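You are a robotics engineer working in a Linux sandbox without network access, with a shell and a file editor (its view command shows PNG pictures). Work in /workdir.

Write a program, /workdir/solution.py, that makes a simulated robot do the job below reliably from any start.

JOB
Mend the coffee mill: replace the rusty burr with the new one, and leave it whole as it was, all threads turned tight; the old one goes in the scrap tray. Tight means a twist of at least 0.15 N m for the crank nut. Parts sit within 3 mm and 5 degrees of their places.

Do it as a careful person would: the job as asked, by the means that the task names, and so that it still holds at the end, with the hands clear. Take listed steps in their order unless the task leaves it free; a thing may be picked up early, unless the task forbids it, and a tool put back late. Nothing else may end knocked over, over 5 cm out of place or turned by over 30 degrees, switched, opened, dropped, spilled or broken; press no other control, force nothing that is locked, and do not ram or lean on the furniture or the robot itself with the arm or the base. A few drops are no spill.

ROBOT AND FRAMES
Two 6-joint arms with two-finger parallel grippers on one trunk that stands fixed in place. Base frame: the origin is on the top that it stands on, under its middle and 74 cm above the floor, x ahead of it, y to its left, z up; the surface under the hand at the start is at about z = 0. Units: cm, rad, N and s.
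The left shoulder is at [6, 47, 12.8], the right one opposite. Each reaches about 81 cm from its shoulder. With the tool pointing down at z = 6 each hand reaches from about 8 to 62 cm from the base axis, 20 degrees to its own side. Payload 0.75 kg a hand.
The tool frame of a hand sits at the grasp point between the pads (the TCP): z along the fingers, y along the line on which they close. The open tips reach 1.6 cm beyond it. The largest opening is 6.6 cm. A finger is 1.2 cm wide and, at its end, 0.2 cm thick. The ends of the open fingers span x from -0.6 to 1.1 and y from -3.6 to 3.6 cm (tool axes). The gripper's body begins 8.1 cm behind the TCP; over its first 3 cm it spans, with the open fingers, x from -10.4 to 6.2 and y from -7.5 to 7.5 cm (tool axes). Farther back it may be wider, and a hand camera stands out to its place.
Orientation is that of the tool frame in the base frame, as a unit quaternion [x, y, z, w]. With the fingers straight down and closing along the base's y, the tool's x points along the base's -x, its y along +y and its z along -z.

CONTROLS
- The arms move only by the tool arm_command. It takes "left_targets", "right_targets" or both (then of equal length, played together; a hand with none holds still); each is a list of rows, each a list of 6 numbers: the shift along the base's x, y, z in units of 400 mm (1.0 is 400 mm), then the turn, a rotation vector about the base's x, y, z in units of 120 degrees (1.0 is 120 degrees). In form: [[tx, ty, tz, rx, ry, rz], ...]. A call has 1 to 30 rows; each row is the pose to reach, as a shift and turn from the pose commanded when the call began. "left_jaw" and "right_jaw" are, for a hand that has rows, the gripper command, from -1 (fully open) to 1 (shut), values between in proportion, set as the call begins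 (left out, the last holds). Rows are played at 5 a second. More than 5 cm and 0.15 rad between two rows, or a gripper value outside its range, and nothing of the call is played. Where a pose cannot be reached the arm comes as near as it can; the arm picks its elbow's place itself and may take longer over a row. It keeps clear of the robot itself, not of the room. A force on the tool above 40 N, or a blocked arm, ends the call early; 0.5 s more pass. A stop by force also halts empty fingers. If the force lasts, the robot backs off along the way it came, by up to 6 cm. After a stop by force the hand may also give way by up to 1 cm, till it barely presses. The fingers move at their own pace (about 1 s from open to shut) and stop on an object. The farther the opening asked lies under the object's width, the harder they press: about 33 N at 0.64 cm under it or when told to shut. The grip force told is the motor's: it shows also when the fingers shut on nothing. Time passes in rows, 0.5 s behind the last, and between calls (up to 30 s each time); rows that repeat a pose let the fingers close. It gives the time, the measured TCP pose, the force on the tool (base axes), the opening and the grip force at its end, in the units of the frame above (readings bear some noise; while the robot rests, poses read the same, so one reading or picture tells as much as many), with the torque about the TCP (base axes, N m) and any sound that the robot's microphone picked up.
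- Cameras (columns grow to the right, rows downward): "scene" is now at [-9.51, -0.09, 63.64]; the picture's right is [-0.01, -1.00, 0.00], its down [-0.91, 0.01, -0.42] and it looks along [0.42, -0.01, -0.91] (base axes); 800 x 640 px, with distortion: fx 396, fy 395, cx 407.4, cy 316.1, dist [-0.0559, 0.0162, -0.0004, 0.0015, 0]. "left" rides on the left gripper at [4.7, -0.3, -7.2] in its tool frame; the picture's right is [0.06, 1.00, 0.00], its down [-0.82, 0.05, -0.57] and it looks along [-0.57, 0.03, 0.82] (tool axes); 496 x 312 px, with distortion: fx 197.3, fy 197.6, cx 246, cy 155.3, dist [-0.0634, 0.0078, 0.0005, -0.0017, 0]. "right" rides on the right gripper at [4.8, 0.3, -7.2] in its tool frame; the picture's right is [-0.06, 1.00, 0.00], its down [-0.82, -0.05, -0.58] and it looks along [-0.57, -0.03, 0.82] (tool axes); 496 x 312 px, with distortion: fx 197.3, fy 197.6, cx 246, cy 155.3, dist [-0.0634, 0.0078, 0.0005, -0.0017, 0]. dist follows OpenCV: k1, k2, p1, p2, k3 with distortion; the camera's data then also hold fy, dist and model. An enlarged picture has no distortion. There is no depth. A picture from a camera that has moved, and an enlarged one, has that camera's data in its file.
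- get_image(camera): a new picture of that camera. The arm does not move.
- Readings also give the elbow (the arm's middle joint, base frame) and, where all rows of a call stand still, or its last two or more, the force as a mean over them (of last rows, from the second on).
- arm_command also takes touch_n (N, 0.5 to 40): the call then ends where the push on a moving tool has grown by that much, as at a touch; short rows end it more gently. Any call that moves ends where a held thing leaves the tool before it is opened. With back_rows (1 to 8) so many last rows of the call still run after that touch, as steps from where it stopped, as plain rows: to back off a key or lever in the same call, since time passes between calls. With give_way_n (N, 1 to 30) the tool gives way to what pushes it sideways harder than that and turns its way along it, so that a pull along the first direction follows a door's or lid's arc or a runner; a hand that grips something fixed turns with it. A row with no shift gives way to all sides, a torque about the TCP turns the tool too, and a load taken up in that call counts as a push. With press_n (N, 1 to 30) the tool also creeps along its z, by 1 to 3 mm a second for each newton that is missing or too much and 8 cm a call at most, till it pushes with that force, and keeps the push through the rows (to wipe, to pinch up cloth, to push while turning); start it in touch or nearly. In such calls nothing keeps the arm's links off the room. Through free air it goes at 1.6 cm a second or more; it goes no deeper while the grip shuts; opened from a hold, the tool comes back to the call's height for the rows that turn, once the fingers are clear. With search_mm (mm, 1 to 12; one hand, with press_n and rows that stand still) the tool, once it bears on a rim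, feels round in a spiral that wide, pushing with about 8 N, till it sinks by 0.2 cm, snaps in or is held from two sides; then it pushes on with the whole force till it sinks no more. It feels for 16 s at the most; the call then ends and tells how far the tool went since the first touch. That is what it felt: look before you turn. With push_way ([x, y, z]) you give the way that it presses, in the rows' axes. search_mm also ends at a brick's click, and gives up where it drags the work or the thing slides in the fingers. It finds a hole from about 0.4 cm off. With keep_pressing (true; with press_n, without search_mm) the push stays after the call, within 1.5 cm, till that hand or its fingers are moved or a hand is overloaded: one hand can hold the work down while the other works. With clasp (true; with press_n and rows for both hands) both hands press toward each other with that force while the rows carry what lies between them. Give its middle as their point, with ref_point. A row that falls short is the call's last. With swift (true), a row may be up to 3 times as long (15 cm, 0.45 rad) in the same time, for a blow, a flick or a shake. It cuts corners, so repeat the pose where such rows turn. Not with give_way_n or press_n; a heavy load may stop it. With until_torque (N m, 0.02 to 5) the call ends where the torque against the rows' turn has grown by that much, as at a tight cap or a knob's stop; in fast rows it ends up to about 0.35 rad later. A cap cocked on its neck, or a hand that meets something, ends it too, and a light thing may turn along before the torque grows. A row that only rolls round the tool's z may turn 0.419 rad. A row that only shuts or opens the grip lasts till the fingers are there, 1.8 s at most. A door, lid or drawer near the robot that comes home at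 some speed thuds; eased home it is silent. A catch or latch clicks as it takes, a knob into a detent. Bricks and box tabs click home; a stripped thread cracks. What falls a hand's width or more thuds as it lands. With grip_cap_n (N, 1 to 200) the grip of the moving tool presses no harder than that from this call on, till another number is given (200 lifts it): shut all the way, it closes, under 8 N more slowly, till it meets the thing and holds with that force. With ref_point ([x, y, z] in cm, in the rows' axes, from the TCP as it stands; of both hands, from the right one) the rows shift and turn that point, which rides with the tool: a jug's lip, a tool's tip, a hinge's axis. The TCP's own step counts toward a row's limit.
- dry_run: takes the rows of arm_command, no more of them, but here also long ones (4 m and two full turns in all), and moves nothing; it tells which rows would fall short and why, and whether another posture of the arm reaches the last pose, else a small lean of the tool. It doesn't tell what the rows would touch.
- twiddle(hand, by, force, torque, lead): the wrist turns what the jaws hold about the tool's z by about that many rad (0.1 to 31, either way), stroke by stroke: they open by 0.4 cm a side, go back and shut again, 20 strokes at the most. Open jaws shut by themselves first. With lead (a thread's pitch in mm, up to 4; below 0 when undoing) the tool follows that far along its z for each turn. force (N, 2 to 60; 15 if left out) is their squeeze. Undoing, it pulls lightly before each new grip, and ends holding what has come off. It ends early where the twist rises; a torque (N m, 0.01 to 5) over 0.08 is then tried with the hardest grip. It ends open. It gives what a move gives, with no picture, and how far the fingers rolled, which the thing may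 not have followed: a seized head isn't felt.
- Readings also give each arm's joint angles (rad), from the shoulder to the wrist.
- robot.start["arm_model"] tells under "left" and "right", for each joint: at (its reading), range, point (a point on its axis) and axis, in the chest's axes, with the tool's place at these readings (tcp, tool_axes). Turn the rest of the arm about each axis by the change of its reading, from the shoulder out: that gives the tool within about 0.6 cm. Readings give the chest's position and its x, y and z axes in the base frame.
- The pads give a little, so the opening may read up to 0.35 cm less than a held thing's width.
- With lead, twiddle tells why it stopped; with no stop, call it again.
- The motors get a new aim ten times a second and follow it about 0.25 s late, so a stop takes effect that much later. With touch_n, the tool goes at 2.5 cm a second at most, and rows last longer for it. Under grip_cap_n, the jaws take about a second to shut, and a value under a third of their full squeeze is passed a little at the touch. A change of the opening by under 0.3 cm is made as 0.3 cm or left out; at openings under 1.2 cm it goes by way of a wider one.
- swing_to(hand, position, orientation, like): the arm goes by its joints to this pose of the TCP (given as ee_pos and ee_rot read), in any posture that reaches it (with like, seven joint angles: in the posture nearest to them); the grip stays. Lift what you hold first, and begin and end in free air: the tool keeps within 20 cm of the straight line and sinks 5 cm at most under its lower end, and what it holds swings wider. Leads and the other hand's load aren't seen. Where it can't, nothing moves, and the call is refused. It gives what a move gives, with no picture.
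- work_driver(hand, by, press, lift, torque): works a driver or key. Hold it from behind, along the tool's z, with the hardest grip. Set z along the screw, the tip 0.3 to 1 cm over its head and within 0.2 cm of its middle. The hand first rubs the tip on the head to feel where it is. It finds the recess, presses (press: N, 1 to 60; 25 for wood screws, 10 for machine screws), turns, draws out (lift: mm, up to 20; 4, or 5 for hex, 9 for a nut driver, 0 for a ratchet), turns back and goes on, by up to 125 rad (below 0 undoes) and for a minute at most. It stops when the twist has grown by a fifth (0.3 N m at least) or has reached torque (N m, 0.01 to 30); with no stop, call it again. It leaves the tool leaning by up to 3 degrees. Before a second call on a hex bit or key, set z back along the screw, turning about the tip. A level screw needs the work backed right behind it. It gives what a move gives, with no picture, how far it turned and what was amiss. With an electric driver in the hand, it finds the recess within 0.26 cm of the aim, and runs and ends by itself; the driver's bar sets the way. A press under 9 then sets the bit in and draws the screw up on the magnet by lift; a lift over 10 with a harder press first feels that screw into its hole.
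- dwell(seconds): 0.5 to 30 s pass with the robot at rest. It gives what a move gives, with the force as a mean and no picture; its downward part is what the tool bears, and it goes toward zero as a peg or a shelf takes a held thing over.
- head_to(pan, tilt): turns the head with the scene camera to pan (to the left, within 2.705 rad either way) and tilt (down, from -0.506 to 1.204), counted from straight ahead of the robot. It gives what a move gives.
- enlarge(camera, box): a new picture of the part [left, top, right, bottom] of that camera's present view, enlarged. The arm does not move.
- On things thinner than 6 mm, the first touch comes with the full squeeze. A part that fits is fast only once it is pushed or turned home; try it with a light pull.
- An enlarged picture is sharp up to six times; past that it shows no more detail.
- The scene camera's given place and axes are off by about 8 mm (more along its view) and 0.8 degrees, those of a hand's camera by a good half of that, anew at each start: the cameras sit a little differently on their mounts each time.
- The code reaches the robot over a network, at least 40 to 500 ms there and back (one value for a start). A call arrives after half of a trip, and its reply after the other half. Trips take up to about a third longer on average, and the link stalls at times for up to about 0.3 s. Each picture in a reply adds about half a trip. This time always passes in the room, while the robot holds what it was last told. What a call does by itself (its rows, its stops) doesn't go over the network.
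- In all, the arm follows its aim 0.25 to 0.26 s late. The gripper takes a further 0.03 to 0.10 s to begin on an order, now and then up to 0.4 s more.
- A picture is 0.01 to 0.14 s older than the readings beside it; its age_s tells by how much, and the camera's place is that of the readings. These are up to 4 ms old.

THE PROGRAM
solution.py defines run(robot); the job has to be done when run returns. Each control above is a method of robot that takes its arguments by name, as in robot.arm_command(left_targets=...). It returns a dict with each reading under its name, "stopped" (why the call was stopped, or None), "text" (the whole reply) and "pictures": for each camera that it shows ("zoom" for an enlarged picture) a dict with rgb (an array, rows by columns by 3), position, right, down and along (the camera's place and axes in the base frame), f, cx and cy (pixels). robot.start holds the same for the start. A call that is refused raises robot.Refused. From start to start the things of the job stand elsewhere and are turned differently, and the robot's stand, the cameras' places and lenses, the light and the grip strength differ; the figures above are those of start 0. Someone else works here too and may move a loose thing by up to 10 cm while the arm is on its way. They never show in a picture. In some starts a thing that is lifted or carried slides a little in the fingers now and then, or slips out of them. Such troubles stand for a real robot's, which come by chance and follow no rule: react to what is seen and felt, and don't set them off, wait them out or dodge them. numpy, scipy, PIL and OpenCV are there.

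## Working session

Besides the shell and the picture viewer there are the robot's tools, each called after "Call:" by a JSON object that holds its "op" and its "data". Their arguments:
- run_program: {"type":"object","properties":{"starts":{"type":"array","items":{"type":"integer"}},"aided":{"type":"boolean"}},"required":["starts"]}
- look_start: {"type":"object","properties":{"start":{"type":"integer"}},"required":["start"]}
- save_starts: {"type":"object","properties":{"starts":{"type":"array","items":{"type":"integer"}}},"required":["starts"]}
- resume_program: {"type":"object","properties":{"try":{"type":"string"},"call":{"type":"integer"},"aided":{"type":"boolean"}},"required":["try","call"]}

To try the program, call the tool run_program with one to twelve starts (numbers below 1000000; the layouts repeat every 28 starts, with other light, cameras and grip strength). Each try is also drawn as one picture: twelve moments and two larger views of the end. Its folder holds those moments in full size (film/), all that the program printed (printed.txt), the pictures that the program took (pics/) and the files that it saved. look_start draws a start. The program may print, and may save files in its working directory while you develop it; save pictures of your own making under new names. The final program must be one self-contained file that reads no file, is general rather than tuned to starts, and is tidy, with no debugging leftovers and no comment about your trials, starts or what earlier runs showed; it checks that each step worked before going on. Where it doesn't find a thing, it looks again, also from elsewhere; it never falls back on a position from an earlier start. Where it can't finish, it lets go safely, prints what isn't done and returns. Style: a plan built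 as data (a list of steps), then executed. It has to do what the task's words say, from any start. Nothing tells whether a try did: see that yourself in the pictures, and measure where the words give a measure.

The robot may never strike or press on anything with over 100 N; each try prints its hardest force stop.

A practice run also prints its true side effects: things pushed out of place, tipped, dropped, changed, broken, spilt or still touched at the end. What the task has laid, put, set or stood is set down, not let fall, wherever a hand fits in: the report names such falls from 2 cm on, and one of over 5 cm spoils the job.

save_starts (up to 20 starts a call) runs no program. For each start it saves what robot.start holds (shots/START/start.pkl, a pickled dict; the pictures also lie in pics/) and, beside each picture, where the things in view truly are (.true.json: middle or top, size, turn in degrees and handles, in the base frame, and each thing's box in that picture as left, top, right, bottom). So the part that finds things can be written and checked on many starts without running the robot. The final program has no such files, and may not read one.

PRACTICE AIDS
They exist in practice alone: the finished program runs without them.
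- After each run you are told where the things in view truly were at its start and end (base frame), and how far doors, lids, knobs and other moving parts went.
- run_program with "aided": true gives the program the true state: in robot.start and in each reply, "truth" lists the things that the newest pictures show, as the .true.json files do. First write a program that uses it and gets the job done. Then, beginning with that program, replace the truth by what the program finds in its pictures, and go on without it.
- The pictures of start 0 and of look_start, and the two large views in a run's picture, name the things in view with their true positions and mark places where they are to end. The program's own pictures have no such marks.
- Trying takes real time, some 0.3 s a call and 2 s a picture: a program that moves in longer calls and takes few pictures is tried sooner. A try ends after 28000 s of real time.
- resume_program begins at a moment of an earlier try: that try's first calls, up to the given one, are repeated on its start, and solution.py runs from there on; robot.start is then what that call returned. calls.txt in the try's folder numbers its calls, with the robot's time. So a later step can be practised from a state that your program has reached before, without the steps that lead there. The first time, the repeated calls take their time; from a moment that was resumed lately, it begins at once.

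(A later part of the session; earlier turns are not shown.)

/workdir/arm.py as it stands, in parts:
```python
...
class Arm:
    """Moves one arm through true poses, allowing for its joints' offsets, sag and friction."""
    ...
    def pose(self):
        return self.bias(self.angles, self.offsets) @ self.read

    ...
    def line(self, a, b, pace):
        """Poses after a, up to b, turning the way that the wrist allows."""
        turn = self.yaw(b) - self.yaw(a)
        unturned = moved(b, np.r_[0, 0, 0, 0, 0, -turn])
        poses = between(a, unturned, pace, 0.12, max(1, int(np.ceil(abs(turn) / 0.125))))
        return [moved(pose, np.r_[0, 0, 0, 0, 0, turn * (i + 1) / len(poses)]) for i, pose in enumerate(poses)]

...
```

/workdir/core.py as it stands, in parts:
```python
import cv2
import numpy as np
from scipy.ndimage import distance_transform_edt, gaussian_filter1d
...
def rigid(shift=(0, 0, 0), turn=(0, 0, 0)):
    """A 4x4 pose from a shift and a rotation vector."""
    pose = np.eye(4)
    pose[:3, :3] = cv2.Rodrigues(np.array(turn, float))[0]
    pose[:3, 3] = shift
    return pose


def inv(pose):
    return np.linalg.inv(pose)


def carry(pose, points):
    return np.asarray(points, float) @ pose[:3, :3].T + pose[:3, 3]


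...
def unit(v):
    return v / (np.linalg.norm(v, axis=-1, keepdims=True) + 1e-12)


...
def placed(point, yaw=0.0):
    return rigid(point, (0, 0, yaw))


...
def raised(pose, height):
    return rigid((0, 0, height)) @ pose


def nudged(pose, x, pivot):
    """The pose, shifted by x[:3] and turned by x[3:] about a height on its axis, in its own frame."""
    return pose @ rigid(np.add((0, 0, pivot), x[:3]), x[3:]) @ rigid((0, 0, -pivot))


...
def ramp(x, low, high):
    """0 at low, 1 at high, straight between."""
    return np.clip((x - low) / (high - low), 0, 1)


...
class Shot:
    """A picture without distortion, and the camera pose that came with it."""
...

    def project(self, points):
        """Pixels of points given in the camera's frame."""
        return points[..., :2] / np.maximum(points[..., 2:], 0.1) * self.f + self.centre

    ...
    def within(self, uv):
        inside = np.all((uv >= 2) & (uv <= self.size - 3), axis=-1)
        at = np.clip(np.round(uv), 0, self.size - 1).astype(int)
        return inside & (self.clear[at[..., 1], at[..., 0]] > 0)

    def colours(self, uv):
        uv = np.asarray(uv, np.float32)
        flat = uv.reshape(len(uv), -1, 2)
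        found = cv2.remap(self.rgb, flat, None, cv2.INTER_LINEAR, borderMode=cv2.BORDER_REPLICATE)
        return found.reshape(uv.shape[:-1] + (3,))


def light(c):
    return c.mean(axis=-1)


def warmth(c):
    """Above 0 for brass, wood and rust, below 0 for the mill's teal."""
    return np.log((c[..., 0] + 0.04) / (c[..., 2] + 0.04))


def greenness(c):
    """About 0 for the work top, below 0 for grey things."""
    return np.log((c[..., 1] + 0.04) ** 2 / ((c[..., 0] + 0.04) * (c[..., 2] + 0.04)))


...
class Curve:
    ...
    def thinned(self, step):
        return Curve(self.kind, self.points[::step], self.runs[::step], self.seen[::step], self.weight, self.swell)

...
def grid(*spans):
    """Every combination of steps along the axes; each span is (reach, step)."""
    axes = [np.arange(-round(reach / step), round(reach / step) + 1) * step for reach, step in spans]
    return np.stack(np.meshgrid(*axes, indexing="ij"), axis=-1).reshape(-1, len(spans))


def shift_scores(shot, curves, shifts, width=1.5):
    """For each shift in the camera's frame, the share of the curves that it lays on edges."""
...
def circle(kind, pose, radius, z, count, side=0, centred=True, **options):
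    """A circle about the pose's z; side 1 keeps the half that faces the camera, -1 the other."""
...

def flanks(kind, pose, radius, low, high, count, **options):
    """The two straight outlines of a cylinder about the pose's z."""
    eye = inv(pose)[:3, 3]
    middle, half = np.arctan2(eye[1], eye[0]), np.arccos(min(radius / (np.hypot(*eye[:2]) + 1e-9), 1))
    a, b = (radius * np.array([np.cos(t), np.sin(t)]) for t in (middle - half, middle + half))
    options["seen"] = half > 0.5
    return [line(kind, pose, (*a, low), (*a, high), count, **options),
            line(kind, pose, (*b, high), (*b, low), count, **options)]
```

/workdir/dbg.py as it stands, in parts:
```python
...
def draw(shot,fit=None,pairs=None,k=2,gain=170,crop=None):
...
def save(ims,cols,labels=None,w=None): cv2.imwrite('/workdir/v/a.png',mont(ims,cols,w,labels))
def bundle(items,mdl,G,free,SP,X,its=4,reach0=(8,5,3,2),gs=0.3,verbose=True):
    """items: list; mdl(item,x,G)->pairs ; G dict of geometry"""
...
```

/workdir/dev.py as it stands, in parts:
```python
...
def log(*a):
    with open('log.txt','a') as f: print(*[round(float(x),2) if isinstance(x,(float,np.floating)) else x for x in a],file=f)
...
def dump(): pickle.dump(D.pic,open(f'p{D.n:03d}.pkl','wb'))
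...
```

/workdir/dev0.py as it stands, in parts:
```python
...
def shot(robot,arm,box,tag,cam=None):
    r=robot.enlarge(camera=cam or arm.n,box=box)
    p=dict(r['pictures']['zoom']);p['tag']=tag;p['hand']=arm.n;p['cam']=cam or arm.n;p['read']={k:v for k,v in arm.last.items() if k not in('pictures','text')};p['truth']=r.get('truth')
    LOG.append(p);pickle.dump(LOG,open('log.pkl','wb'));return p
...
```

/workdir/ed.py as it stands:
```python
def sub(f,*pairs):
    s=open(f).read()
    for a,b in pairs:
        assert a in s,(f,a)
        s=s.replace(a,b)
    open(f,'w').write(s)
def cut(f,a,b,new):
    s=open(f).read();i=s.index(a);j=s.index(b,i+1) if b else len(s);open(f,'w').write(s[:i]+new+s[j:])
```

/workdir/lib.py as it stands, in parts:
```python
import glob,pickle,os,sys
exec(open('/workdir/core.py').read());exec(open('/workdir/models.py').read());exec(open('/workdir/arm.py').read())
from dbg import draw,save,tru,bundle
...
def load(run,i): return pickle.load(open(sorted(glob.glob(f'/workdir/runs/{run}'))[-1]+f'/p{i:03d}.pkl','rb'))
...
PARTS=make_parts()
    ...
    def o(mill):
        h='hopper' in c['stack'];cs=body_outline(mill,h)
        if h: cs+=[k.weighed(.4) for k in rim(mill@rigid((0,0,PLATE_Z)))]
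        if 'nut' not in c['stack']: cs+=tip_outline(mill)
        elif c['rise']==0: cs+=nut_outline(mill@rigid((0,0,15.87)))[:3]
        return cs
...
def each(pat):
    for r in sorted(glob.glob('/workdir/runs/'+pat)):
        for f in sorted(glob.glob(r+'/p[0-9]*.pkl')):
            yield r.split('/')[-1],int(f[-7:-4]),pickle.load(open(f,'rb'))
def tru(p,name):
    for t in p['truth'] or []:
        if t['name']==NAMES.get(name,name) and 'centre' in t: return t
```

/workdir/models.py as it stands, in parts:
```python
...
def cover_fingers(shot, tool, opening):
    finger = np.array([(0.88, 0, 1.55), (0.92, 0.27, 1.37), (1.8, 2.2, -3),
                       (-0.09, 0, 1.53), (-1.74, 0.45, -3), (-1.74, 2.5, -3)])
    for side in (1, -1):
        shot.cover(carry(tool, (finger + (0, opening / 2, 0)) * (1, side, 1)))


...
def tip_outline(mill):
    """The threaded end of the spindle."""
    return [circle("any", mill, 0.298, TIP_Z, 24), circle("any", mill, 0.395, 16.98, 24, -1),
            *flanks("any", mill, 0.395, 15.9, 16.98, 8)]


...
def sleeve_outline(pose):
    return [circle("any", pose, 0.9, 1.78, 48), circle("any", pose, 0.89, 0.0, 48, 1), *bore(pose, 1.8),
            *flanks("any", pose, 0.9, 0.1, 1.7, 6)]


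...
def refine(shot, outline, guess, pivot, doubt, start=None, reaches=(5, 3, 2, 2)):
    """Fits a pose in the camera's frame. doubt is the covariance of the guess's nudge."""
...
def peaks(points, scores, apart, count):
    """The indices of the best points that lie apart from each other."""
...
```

View /workdir/v/a.png

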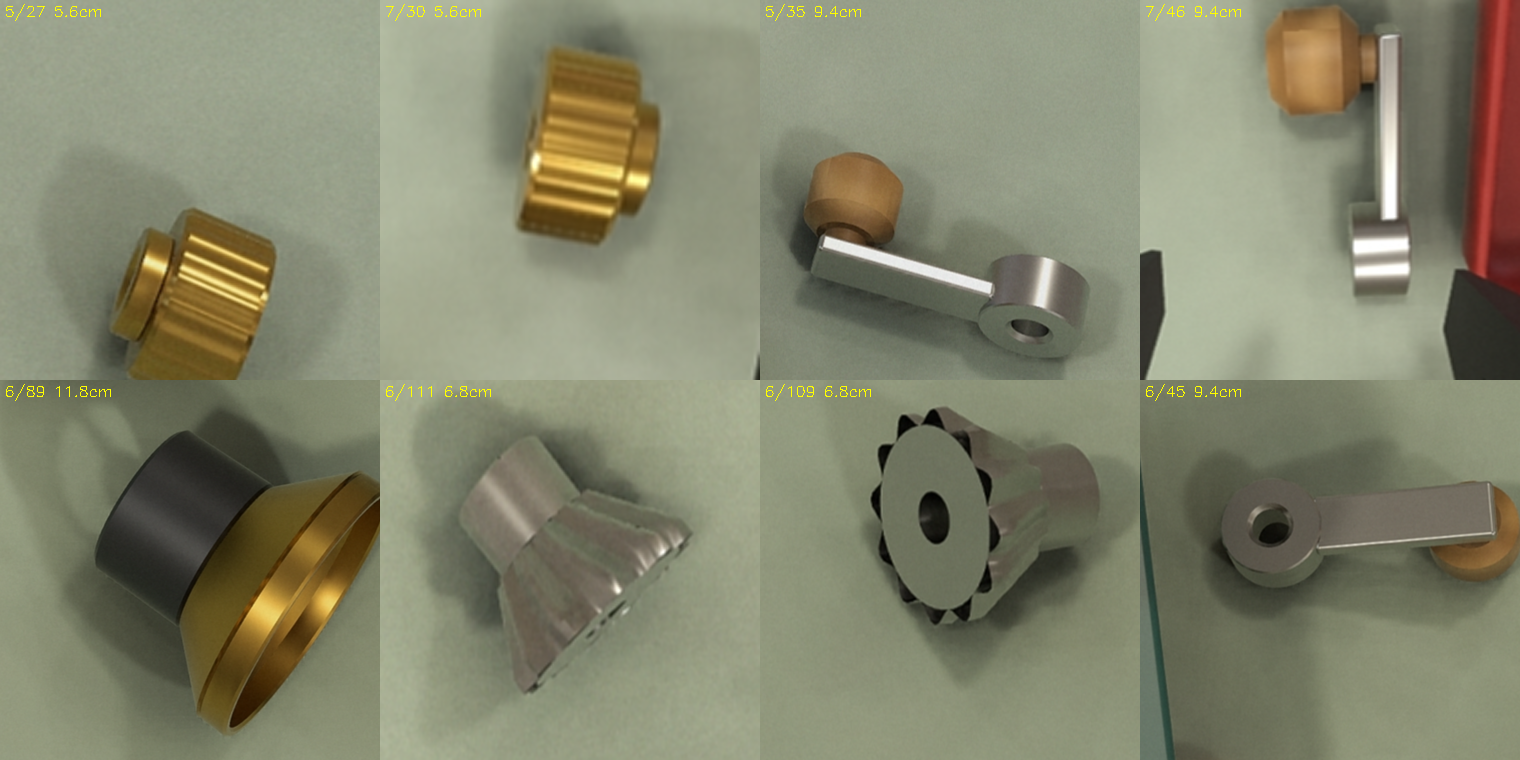

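```bash
cd /workdir && cp -r core.py models.py arm.py job.py old/ && python - <<'EOF'
from ed import *
cut('core.py','def flanks(',None,'''def flanks(kind, pose, low, high, count, **options):
    """The two straight outlines of a cone about the pose's z; low and high are (z, radius)."""
    eye = inv(pose)[:3, 3]
    level = low[1] + (high[1] - low[1]) * (eye[2] - low[0]) / (high[0] - low[0])
    middle, half = np.arctan2(eye[1], eye[0]), np.arccos(np.clip(level / (np.hypot(*eye[:2]) + 1e-9), -1, 1))
    a, b, c, d = ((r * np.cos(t), r * np.sin(t), z) for t in (middle - half, middle + half) for z, r in (low, high))
    options["seen"] = 0.5 < half < 2.6
    return [line(kind, pose, a, b, count, **options), line(kind, pose, d, c, count, **options)]
''')
sub('models.py',('flanks("any", mill, 0.395, 15.9, 16.98, 8)','flanks("any", mill, (15.9, 0.395), (16.98, 0.395), 8)'),
('flanks("any", pose, 0.9, 0.1, 1.7, 6)','flanks("any", pose, (0.1, 0.9), (1.7, 0.9), 6)'))
EOF
cat > sol.py <<'EOF'
def body_edges(pose,bodies,arm=None):
    eye,curves=inv(pose)[:3,3],[]
    for y,profile in bodies:
        at=pose@rigid((0,y,0))
        curves+=[circle("any",at,r,z,int(14*r)+8) for z,r in profile]
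        for low,high in zip(profile,profile[1:]):
            if high[0]>low[0]+0.1: curves+=flanks("any",at,low,high,int(4*(high[0]-low[0]))+2)
    curves+=[circle("any",pose,0.5,z,14) for z in (0,bodies[0][1][-1][0]) if z<5]
    if arm: curves+=[line("any",pose,(x*arm[0],1.2,z),(x*arm[0],arm[3],z),10) for x in (-1,1) for z in arm[1:3]]
    points=carry(inv(pose),np.concatenate([c.points for c in curves]))
    rays=points[:,None]+unit(eye-points)[:,None]*np.geomspace(0.15,7,14)[:,None]
    clear=np.ones(len(points),bool)
    for y,profile in bodies:
        z,r=np.transpose(profile)
        clear&=np.all(np.hypot(rays[...,0],rays[...,1]-y)>np.interp(rays[...,2],z,r,0,0)-0.03,axis=1)
    for c,k in zip(curves,np.split(clear,np.cumsum([len(c.points) for c in curves]))): c.seen=c.seen&k
    return curves
BURR=[(0,[(0,1.85),(2.0,1.05),(2.0,0.9),(3.0,0.9)])]
BODIES={'nut':[(0,[(0,0.8),(0.4,0.8),(0.4,1.26),(1.7,1.26)])],
'crank':[(0,[(0,1.19),(1.4,1.19)]),(4.6,[(0.9,0.7),(1.4,1.1),(2.55,1.1),(3.06,0.7)])],
'ring':[(0,[(0,1.78),(1,1.78)])],'sleeve':[(0,[(0,0.9),(1.8,0.9)])],
'hopper':[(0,[(0,2.2),(2.6,2.2),(4.7,4.35),(5.6,4.35)])],'rusty burr':BURR,'new burr':BURR}
ARM=(0.63,0.1,0.6,5.1)
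R=lambda x=0,y=0:rigid(turn=(np.radians(x),0,0))@rigid(turn=(0,np.radians(y),0))
RESTS={'nut':[R(),R(90),R(180)],'crank':[R(-2.7),R(0,90),R(0,-90),R(20,180)],'ring':[R()],'sleeve':[R(),R(90)],'hopper':[R(),R(68),R(180)],'rusty burr':[R(),R(112),R(180)],'new burr':[R(),R(112),R(180)]}
ANCH={'nut':(0,0,1.05),'crank':(0,4.6,2.0),'ring':(0,0,0.5),'sleeve':(0,0,0.9),'hopper':(0,0,4.6),'rusty burr':(0,0,1.1),'new burr':(0,0,1.1)}
def is_wood(c): return ramp(warmth(c),0.4,0.7)
COL={'nut':is_brass,'crank':is_wood,'ring':is_dark,'sleeve':is_steel,'hopper':is_brass,'rusty burr':is_rust,'new burr':is_steel}
def hull_of(name):
    a=np.arange(16)*np.pi/8
    return np.array([(r*np.cos(t),y+r*np.sin(t),z) for y,pr in BODIES[name] for z,r in pr for t in a])
def rest_pose(name,k):
    T=RESTS[name][k]@rigid(-np.array(ANCH[name]));return raised(T,-carry(T,hull_of(name))[:,2].min())
def outl(name): return lambda pose: body_edges(pose,BODIES[name],ARM if name=='crank' else None)
def find_any(shot,name,point,reach,top=3):
    view=inv(shot.pose);o=outl(name);pixel=np.linalg.norm(carry(view,point))/shot.f
    step=max(2.5*pixel,0.12);cells=grid((reach,step),(reach,step),(0,1));fits=[]
    for k in range(len(RESTS[name])):
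        rest=rest_pose(name,k);anchor=carry(placed(point)@rest,ANCH[name])
        size=0.75 if name!='hopper' else 2.8
        uv=shot.project(carry(view,anchor+unit(grid((1,1),(1,1),(0,1)))[:,None]*size+cells))
        like=np.mean(COL[name](shot.colours(uv))*shot.within(uv),axis=0)
        best=np.argsort(-like)[:4000];shifts=cells[best[like[best]>0.3]]
        if not len(shifts): continue
        n=48 if name=='crank' else 24 if abs(rest[2,2])<0.99 else 1
        yaws=np.arange(n)*2*np.pi/n
        sc=np.array([shift_scores(shot,[c.thinned(2) for c in o(view@placed(point,y)@rest)],shifts@view[:3,:3].T,0.8*step/pixel) for y in yaws])
        tries=np.array([(*s[:2],np.cos(y),np.sin(y)) for y in yaws for s in shifts])
        for i in peaks(tries,sc.ravel(),0.8,top):
            g=view@placed(point+np.r_[tries[i,:2],0],np.arctan2(tries[i,3],tries[i,2]))
            r0=max(4,0.25/pixel)
            f=refine(shot,lambda P:o(P@rest),g,0,np.diag(np.square([0.3,0.3,0.2,0.015,0.015,0.12])),None,(r0,r0*0.6,3,2))
            f.rest=k;f.pose=f.pose@rest;f.coarse=sc.ravel()[i];fits.append(f)
    return fits
EOF
cat > t25.py <<'EOF'
from lib import *
import time
exec(open('sol.py').read())
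ims=[];lab=[];out=[]
for r,i,p in each('027_*'):
    if p['tag'].startswith('lying') and not p['calls']:
        name=p['tag'][6:-2];t=tru(p,name)
        if not t or name=='ring': continue
        s=Shot(p,p.get('top'));c=np.array(t['centre'])*(1,1,0)
        if p['tag'][-1]=='s':
            if s.f<1500: continue
        else:
            h=p['hand'];A=Arm.__new__(Arm);A.model=pickle.load(open('shots/0/start.pkl','rb'))['arm_model'][h['name']]
            s.pose=s.pose@inv(h['given'])@h['mount'];cover_fingers(s,inv(h['mount']),h['opening'])
        t0=time.time();F=find_any(s,name,c,4.5);dt=time.time()-t0
        F.sort(key=lambda f:-f.share)
        per={};[per.setdefault(f.rest,f) for f in F]
        print(r[9:],i,name,t['tilt'],f'{dt:.1f}s',' '.join(f'r{k}:{f.share:.2f}' for k,f in per.items()),'2nd',f'{F[1].share:.2f}' if len(F)>1 else '')
        if F:
            f=F[0];m=carry(f.pose,hull_of(name).mean(0));Rr=(PARTS[name].radius+1.3+2*(name=='crank'))*s.f/m[2]
            ims.append(cv2.resize(draw(s,f,k=2,crop=(*s.project(m),Rr)),(200,200),interpolation=cv2.INTER_AREA));lab.append(f'{r[9:]}/{i} r{f.rest}')
            out.append((name,s,f.pose,f.rest,r,i))
save(ims,8,lab)
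EOF
python t25.py
```

```text
0 26 nut 90 0.5s r0:0.47 r1:0.43 r2:0.28 2nd 0.43
0 27 nut 90 0.5s r1:0.84 r2:0.45 r0:0.40 2nd 0.48
0 28 nut 90 0.5s r1:0.71 r2:0.47 r0:0.44 2nd 0.62
2 25 nut 90 0.5s r1:0.65 r2:0.41 r0:0.40 2nd 0.52
2 26 nut 90 0.5s r1:0.65 r0:0.45 r2:0.42 2nd 0.53
2 27 nut 90 0.5s r1:0.62 r0:0.45 r2:0.39 2nd 0.53
2 33 crank 90 2.6s r2:0.54 r1:0.30 r0:0.30 r3:0.29 2nd 0.33
2 34 crank 90 2.5s r2:0.57 r0:0.36 r1:0.33 r3:0.31 2nd 0.39
2 35 crank 90 2.1s r2:0.42 r3:0.32 r0:0.31 r1:0.27 2nd 0.34
5 27 nut 90 0.4s r1:0.69 r0:0.37 r2:0.31 2nd 0.46
5 28 nut 90 0.5s r1:0.76 r0:0.43 r2:0.36 2nd 0.67
5 29 nut 90 0.5s r1:0.73 r0:0.50 r2:0.40 2nd 0.50
5 35 crank 90 2.5s r1:0.43 r0:0.32 r2:0.29 r3:0.22 2nd 0.32
5 36 crank 90 2.4s r1:0.50 r0:0.30 r3:0.29 r2:0.27 2nd 0.30
5 37 crank 90 2.3s r1:0.52 r3:0.31 r0:0.28 r2:0.26 2nd 0.31
6 45 crank 160 1.8s r3:0.30 r1:0.24 r2:0.21 r0:0.21 2nd 0.24
6 46 crank 160 1.5s r3:0.48 r2:0.31 r0:0.29 r1:0.29 2nd 0.31
6 47 crank 160 2.0s r3:0.48 r0:0.42 r1:0.34 r2:0.31 2nd 0.42
6 77 sleeve 90 0.2s r1:0.64 r0:0.35 2nd 0.55
6 78 sleeve 90 0.2s r1:0.74 r0:0.44 2nd 0.46
6 79 sleeve 90 0.2s r1:0.89 r0:0.47 2nd 0.89
6 89 hopper 68 1.4s r1:0.43 r2:0.16 r0:0.16 2nd 0.31
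6 90 hopper 69 1.2s r1:0.48 r2:0.33 r0:0.33 2nd 0.38
6 91 hopper 69 1.2s r1:0.35 r2:0.28 r0:0.23 2nd 0.31
6 101 rusty burr 180 0.7s r2:0.63 r1:0.39 r0:0.34 2nd 0.47
6 102 rusty burr 180 0.6s r2:0.69 r0:0.50 r1:0.49 2nd 0.50
6 103 rusty burr 180 0.6s r2:0.64 r1:0.49 r0:0.45 2nd 0.49
6 109 new burr 112 0.4s r1:0.20 r2:0.18 r0:0.15 2nd 0.18
6 110 new burr 112 0.4s r1:0.41 r0:0.35 r2:0.33 2nd 0.35
6 111 new burr 112 0.4s r1:0.45 r0:0.30 r2:0.28 2nd 0.35
7 28 nut 90 0.4s r1:0.59 r2:0.33 r0:0.30 2nd 0.38
7 29 nut 90 0.5s r1:0.75 r0:0.50 r2:0.44 2nd 0.50
7 30 nut 90 0.5s r1:0.67 r2:0.57 r0:0.46 2nd 0.57
7 44 crank 90 5.5s r2:0.51 r1:0.28 r3:0.27 r0:0.24 2nd 0.28
7 45 crank 90 4.7s r2:0.52 r3:0.39 r0:0.35 r1:0.34 2nd 0.39
7 46 crank 90 4.6s r2:0.60 r0:0.40 r3:0.33 r1:0.29 2nd 0.42
7 80 sleeve 90 0.2s r1:0.64 r0:0.34 2nd 0.37
7 81 sleeve 90 0.2s r1:0.73 r0:0.43 2nd 0.73
7 82 sleeve 90 0.2s r1:0.81 r0:0.44 2nd 0.81
```

View /workdir/v/a.png

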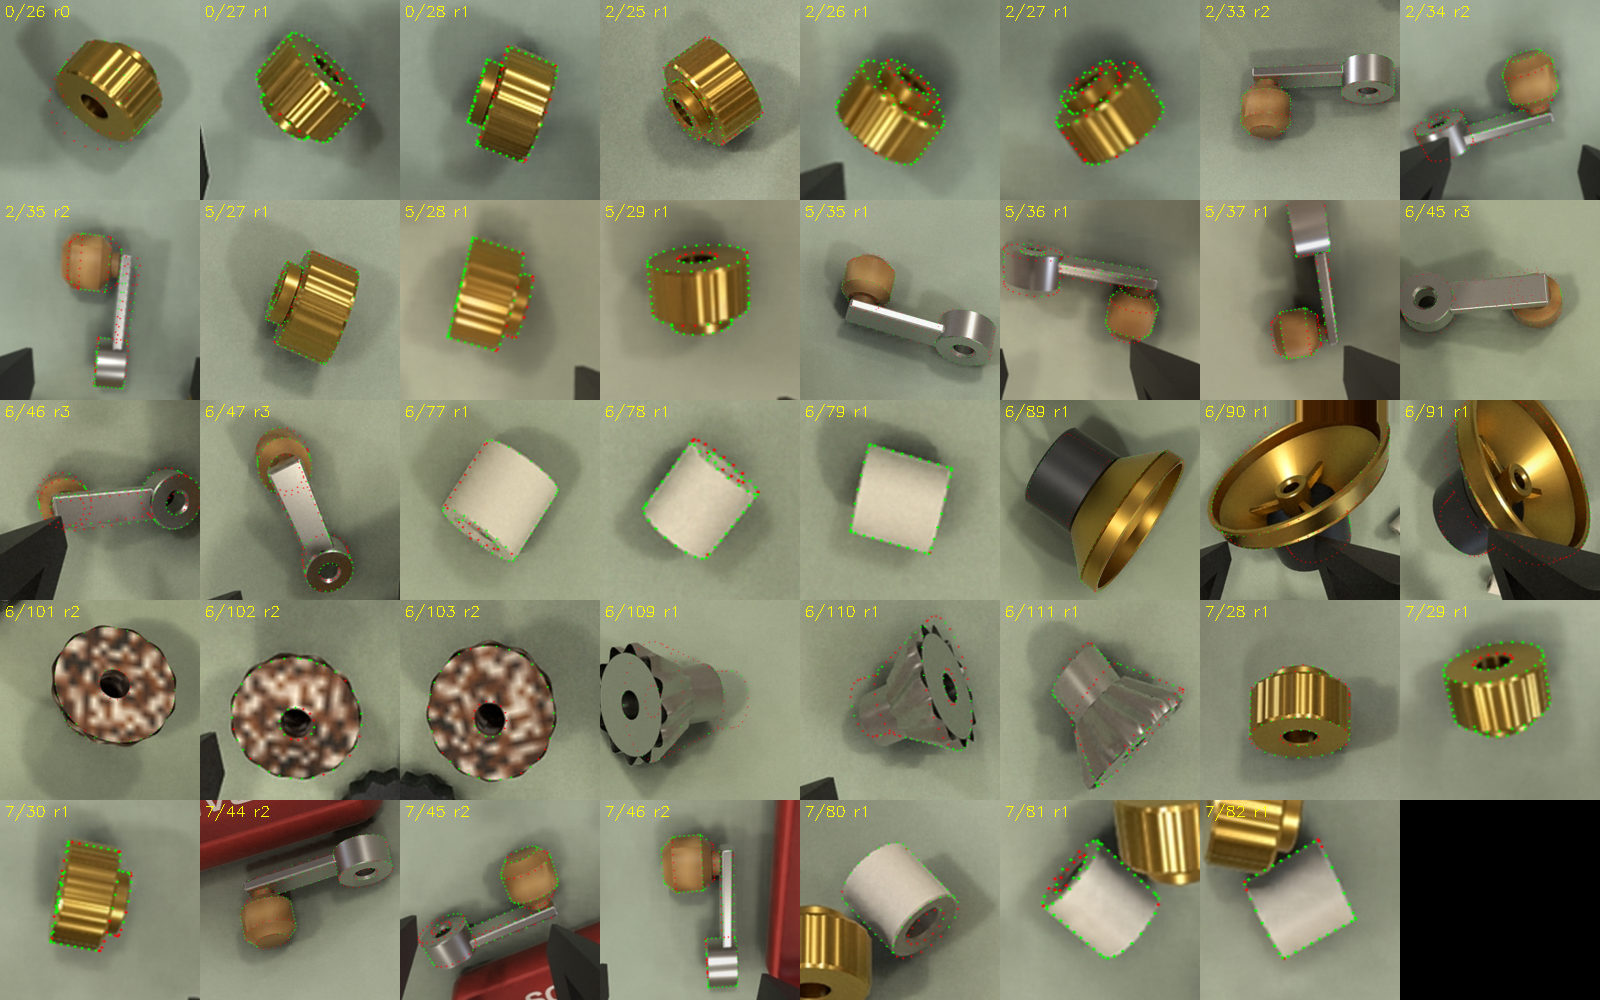

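```bash
cd /workdir && python - <<'EOF'
from ed import *
sub('core.py',('import cv2\n','import copy\n\nimport cv2\n'),
('''    def project(self, points):''','''    def coarser(self, f):
        """The same picture with this focal length, if that makes it smaller."""
        other, scale = copy.copy(self), min(f / self.f, 1)
        other.rgb, other.clear = (cv2.resize(a, None, fx=scale, fy=scale, interpolation=cv2.INTER_AREA) for a in (self.rgb, self.clear))
        other.f, other.centre, other.size = self.f * scale, (self.centre + 0.5) * scale - 0.5, np.array(other.clear.shape[::-1])
        return other

    def project(self, points):'''))
sub('sol.py',("view=inv(shot.pose);o=outl(name);pixel","view=inv(shot.pose);shot=shot.coarser(np.linalg.norm(carry(view,point))/0.06);o=outl(name);pixel"),
("f.coarse=sc.ravel()[i];","f.coarse=sc.ravel()[i];f.shot=shot;f.fill=filled(shot,f.pose,BODIES[name],name=='crank');f.score=f.share+0.5*f.fill;"),
("def find_any","""def is_bare(c): return ramp(light(c),0.25,0.4)*ramp(np.abs(warmth(c)),0.3,0.15)*ramp(greenness(c),-0.13,-0.06)
def filled(shot,pose,bodies,arm):
    a=np.arange(20)*np.pi/10;mask=np.zeros(shot.clear.shape,np.uint8)
    pieces=[[(r*np.cos(t),y+r*np.sin(t),z) for z,r in pair for t in a] for y,pr in bodies for pair in zip(pr,pr[1:])]
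    if arm: pieces.append([(x*ARM[0],y,z) for x in (-1,1) for y in (0,ARM[3]) for z in ARM[1:3]])
    for q in pieces: cv2.fillConvexPoly(mask,cv2.convexHull(np.int32(np.round(shot.project(carry(pose,q))))),1)
    depth=cv2.distanceTransform(mask,cv2.DIST_L2,3)-cv2.distanceTransform(1-mask,cv2.DIST_L2,3)
    inner,outer=(is_bare(shot.rgb[(np.abs(depth-d)<2.5)&(shot.clear>0)]) for d in (3.5,-3.5))
    return (outer.sum()/(len(outer)+20)-(inner.sum()+20)/(len(inner)+20))
def find_any"""))
sub('t25.py',("F.sort(key=lambda f:-f.share)","F.sort(key=lambda f:-f.score)"),
("""        print(r[9:],i,name,t['tilt'],f'{dt:.1f}s',' '.join(f'r{k}:{f.share:.2f}' for k,f in per.items()),'2nd',f'{F[1].share:.2f}' if len(F)>1 else '')""",
"""        G=[f for f in F[1:] if f.rest!=F[0].rest or abs(f.pose[:3,2]@F[0].pose[:3,2])<.9 or (name!='sleeve' and f.pose[:3,2]@F[0].pose[:3,2]<.9)]
        print(f"{r[9:]}/{i} {name[:3]} t{t['tilt']} r{F[0].rest} {F[0].share:.2f}/{F[0].fill:.2f} lead {F[0].score-G[0].score:.2f}",end=' | ')"""),
("f=F[0];m=","f=F[0];s=f.shot;m="),("k=2,","k=4,"),("save(ims,8,lab)","save(ims,8,lab);pickle.dump(out,open('/tmp/ly.pkl','wb'))"))
EOF
python t25.py; cat > t26.py <<'EOF'
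from lib import *
exec(open('sol.py').read())
import core;core.Fit=Fit
out=pickle.load(open('/tmp/ly.pkl','rb'))
def run(name,G,bod):
    it=[o for o in out if o[0]==name or (name=='burr' and 'burr' in o[0])]
    def mdl(o,x,G):
        b,arm=bod(G);return [(o[1],c) for c in body_edges(nudged(o[2],x,1),b,arm)]
    bundle(it,mdl,G,[k for k in G],[.3,.3,.3,.05,.05,.05],[np.zeros(6)]*len(it),its=4,reach0=(4,3,2),gs=.1)
run('nut',dict(rc=.8,zc=.4,r=1.26),lambda G:([(0,[(0,G['rc']),(G['zc'],G['rc']),(G['zc'],G['r']),(1.7,G['r'])])],None))
run('crank',dict(z0=.9,r0=.7,z1=1.4,r1=1.1,z2=2.55,z3=3.06,r3=.7,a0=.63,a1=.1,a2=.6,a3=5.1),lambda G:([(0,[(0,1.19),(1.4,1.19)]),(4.6,[(G['z0'],G['r0']),(G['z1'],G['r1']),(G['z2'],G['r1']),(G['z3'],G['r3'])])],(G['a0'],G['a1'],G['a2'],G['a3'])))
run('hopper',dict(r0=2.2,z1=2.6,z2=4.7),lambda G:([(0,[(0,G['r0']),(G['z1'],G['r0']),(G['z2'],4.37),(5.6,4.37)])],None))
run('burr',dict(r0=1.85,z1=2.,r1=1.05),lambda G:([(0,[(0,G['r0']),(G['z1'],G['r1']),(G['z1'],.9),(3,.9)])],None))
EOF
echo; python t26.py
```

```text
0/26 nut t90 r1 0.59/0.90 lead 0.14 | 0/27 nut t90 r1 0.85/0.94 lead 0.63 | 0/28 nut t90 r1 0.74/0.94 lead 0.42 | 2/25 nut t90 r1 0.70/0.93 lead 0.33 | 2/26 nut t90 r1 0.69/0.94 lead 0.18 | 2/27 nut t90 r1 0.65/0.93 lead 0.19 | 2/33 cra t90 r2 0.69/0.58 lead 0.43 | 2/34 cra t90 r2 0.60/0.59 lead 0.35 | 2/35 cra t90 r2 0.44/0.79 lead 0.38 | 5/27 nut t90 r1 0.69/0.92 lead 0.52 | 5/28 nut t90 r1 0.81/0.94 lead 0.32 | 5/29 nut t90 r1 0.79/0.94 lead 0.41 | 5/35 cra t90 r1 0.62/0.49 lead 0.33 | 5/36 cra t90 r1 0.53/0.39 lead 0.26 | 5/37 cra t90 r1 0.58/0.61 lead 0.30 | 6/45 cra t160 r3 0.51/0.71 lead 0.32 | 6/46 cra t160 r3 0.53/0.64 lead 0.29 | 6/47 cra t160 r3 0.49/0.77 lead 0.08 | 6/77 sle t90 r1 0.77/0.56 lead 0.13 | 6/78 sle t90 r1 0.74/0.57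 lead 0.25 | 6/79 sle t90 r1 0.93/0.65 lead 0.43 | 6/89 hop t68 r1 0.49/0.64 lead 0.54 | 6/90 hop t69 r1 0.48/0.40 lead 0.26 | 6/91 hop t69 r1 0.39/0.47 lead 0.15 | 6/101 rus t180 r2 0.77/0.89 lead 0.43 | 6/102 rus t180 r2 0.69/0.87 lead 0.39 | 6/103 rus t180 r2 0.67/0.89 lead 0.36 | 6/109 new t112 r1 0.31/0.01 lead 0.00 | 6/110 new t112 r1 0.39/0.16 lead 0.02 | 6/111 new t112 r1 0.59/0.17 lead 0.21 | 7/28 nut t90 r1 0.79/0.94 lead 0.37 | 7/29 nut t90 r1 0.77/0.95 lead 0.34 | 7/30 nut t90 r1 0.76/0.92 lead 0.38 | 7/44 cra t90 r2 0.64/0.39 lead 0.27 | 7/45 cra t90 r2 0.60/0.62 lead 0.34 | 7/46 cra t90 r2 0.63/0.76 lead 0.44 | 7/80 sle t90 r1 0.47/0.28 lead 0.10 | 7/81 sle t90 r1 0.73/0.42 lead 0.24 | 7/82 sle t90 r1 0.59/0.47 lead 0.10 | 
{'rc': (0.781, 0.006), 'zc': (0.414, 0.005), 'r': (1.275, 0.004)} share 0.76 rms 0.46Traceback (most recent call last):
  File "/workdir/t26.py", line 11, in <module>
    run('crank',dict(z0=.9,r0=.7,z1=1.4,r1=1.1,z2=2.55,z3=3.06,r3=.7,a0=.63,a1=.1,a2=.6,a3=5.1),lambda G:([(0,[(0,1.19),(1.4,1.19)]),(4.6,[(G['z0'],G['r0']),(G['z1'],G['r1']),(G['z2'],G['r1']),(G['z3'],G['r3'])])],(G['a0'],G['a1'],G['a2'],G['a3'])))
    ~~~^^^^^^^^^^^^^^^^^^^^^^^^^^^^^^^^^^^^^^^^^^^^^^^^^^^^^^^^^^^^^^^^^^^^^^^^^^^^^^^^^^^^^^^^^^^^^^^^^^^^^^^^^^^^^^^^^^^^^^^^^^^^^^^^^^^^^^^^^^^^^^^^^^^^^^^^^^^^^^^^^^^^^^^^^^^^^^^^^^^^^^^^^^^^^^^^^^^^^^^^^^^^^^^^^^^^^^^^^^^^^^^^^^^^^^^^^^^^^^^^^^
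  File "/workdir/t26.py", line 9, in run
    bundle(it,mdl,G,[k for k in G],[.3,.3,.3,.05,.05,.05],[np.zeros(6)]*len(it),its=4,reach0=(4,3,2),gs=.1)
    ~~~~~~^^^^^^^^^^^^^^^^^^^^^^^^^^^^^^^^^^^^^^^^^^^^^^^^^^^^^^^^^^^^^^^^^^^^^^^^^^^^^^^^^^^^^^^^^^^^^^^^^
  File "/workdir/dbg.py", line 37, in bundle
    z=np.r_[f.x,g];r0=r(z);J=np.column_stack([(r(z+1e-4*e)-r0)/1e-4 for e in np.eye(n+m)])
                                               ~^^^^^^^^^^
  File "/workdir/dbg.py", line 36, in r
    def r(z): return np.sum((np.concatenate([c.pixels(s)[0] for s,c in mdl(S,z[:n],{**G,**dict(zip(free,z[n:]))})])-f.target)*nrm,1)
                             ~~~~~~~~~~~~~~~~~~~~~~~~~~~~~~~~~~~~~~~~~~~~~~~~~~~~~~~~~~~~~~~~~~~~~~~~~~~~~~~~~~~~~~^~~~~~~~~
ValueError: operands could not be broadcast together with shapes (238,2) (236,2) 
```

```bash
cd /workdir && python - <<'EOF'
from ed import *
sub('sol.py',("int(14*r)+8","24 if r<2 else 48"),("int(4*(high[0]-low[0]))+2","3 if high[0]<low[0]+0.75 else 8"),("(0,0.8),(0.4,0.8),(0.4,1.26),(1.7,1.26)","(0,0.78),(0.41,0.78),(0.41,1.27),(1.7,1.27)"),
("""    inner,outer=(is_bare(shot.rgb[(np.abs(depth-d)<2.5)&(shot.clear>0)]) for d in (3.5,-3.5))
    return (outer.sum()/(len(outer)+20)-(inner.sum()+20)/(len(inner)+20))""",
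"""    inner,outer,far=(np.log(shot.rgb[(np.abs(depth-d)<w)&(shot.clear>0)]+0.04) for d,w in ((3.5,2.5),(-3.5,2.5),(-12,8)))
    if min(len(inner),len(outer),len(far))<20: return 0.0
    def other(c):
        c=c-np.median(far,axis=0)
        return np.mean(np.maximum(ramp(np.std(c,axis=1),A,B),ramp(np.abs(c.mean(axis=1)+0.2),0.55,0.8)))
    return other(inner)-other(outer)
A,B=0.015,0.04"""))
EOF
python t25.py; echo; python t26.py 2>&1 | cut -c1-400
```

```text
0/26 nut t90 r1 0.60/0.99 lead 0.14 | 
{'rc': (0.782, 0.005), 'zc': (0.416, 0.005), 'r': (1.275, 0.004)} share 0.75 rms 0.45
{'z0': (1.082, 0.01), 'r0': (0.696, 0.006), 'z1': (1.486, 0.011), 'r1': (1.099, 0.003), 'z2': (2.699, 0.012), 'z3': (3.115, 0.011), 'r3': (0.686, 0.007), 'a0': (0.618, 0.004), 'a1': (0.206, 0.008), 'a2': (0.658, 0.008), 'a3': (5.1, 0.1)} share 0.72 rms 0.41
{'r0': (2.218, 0.015), 'z1': (2.702, 0.014), 'z2': (4.671, 0.01)} share 0.5 rms 0.5
{'r0': (1.872, 0.01), 'z1': (1.989, 0.022), 'r1': (1.05, 0.015)} share 0.59 rms 0.53Traceback (most recent call last):
  File "/workdir/t25.py", line 15, in <module>
    t0=time.time();F=find_any(s,name,c,4.5);dt=time.time()-t0
                     ~~~~~~~~^^^^^^^^^^^^^^
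  File "<string>", line 67, in find_any
  File "<string>", line 47, in filled
  File "<string>", line 46, in other
  File "<string>", line 73, in ramp
TypeError: unsupported operand type(s) for -: 'float' and 'Arm'
```

```bash
cd /workdir && python - <<'EOF'
from ed import *
sub('sol.py',("axis=1),A,B)","axis=1),0.015,0.04)"),("A,B=0.015,0.04\n",""),
("[(0.9,0.7),(1.4,1.1),(2.55,1.1),(3.06,0.7)]","[(1.08,0.7),(1.49,1.1),(2.7,1.1),(3.11,0.69)]"),("ARM=(0.63,0.1,0.6,5.1)","ARM=(0.62,0.2,0.66,5.0)"),
("(0,2.2),(2.6,2.2),(4.7,4.35),(5.6,4.35)","(0,2.22),(2.7,2.22),(4.67,4.37),(5.6,4.37)"),("(0,1.85)","(0,1.87)"),("'crank':(0,4.6,2.0)","'crank':(0,4.6,2.1)"))
EOF
python t25.py
```

```text
0/26 nut t90 r1 0.60/0.99 lead 0.14 | 0/27 nut t90 r1 0.88/0.95 lead 0.58 | 0/28 nut t90 r1 0.77/0.98 lead 0.38 | 2/25 nut t90 r1 0.72/0.98 lead 0.20 | 2/26 nut t90 r1 0.65/0.97 lead 0.11 | 2/27 nut t90 r1 0.64/0.98 lead 0.33 | 2/33 cra t90 r2 0.80/0.68 lead 0.54 | 2/34 cra t90 r2 0.71/0.64 lead 0.43 | 2/35 cra t90 r2 0.77/0.86 lead 0.74 | 5/27 nut t90 r1 0.68/0.99 lead 0.41 | 5/28 nut t90 r1 0.86/1.00 lead 0.61 | 5/29 nut t90 r1 0.78/1.00 lead 0.43 | 5/35 cra t90 r1 0.73/0.53 lead 0.38 | 5/36 cra t90 r1 0.69/0.50 lead 0.40 | 5/37 cra t90 r1 0.79/0.66 lead 0.25 | 6/45 cra t160 r3 0.51/0.79 lead 0.37 | 6/46 cra t160 r3 0.56/0.75 lead 0.41 | 6/47 cra t160 r3 0.50/0.85 lead 0.16 | 6/77 sle t90 r1 0.76/0.81 lead 0.25 | 6/78 sle t90 r1 0.74/0.70 lead 0.33 | 6/79 sle t90 r1 0.89/0.73 lead 0.43 | 6/89 hop t68 r1 0.49/0.66 lead 0.54 | 6/90 hop t69 r1 0.51/0.55 lead 0.35 | 6/91 hop t69 r1 0.44/0.47 lead 0.17 | 6/101 rus t180 r2 0.74/0.91 lead 0.46 | 6/102 rus t180 r2 0.72/0.88 lead 0.29 | 6/103 rus t180 r2 0.69/0.85 lead 0.44 | 6/109 new t112 r1 0.30/0.22 lead 0.05 | 6/110 new t112 r1 0.36/0.24 lead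 0.02 | 6/111 new t112 r1 0.49/0.27 lead 0.14 | 7/28 nut t90 r1 0.76/1.00 lead 0.44 | 7/29 nut t90 r1 0.78/1.00 lead 0.39 | 7/30 nut t90 r1 0.77/0.95 lead 0.39 | 7/44 cra t90 r2 0.78/0.42 lead 0.44 | 7/45 cra t90 r2 0.73/0.66 lead 0.45 | 7/46 cra t90 r2 0.77/0.85 lead 0.61 | 7/80 sle t90 r1 0.48/0.55 lead 0.26 | 7/81 sle t90 r1 0.74/0.48 lead 0.44 | 7/82 sle t90 r1 0.82/0.35 lead 0.46 | 
```

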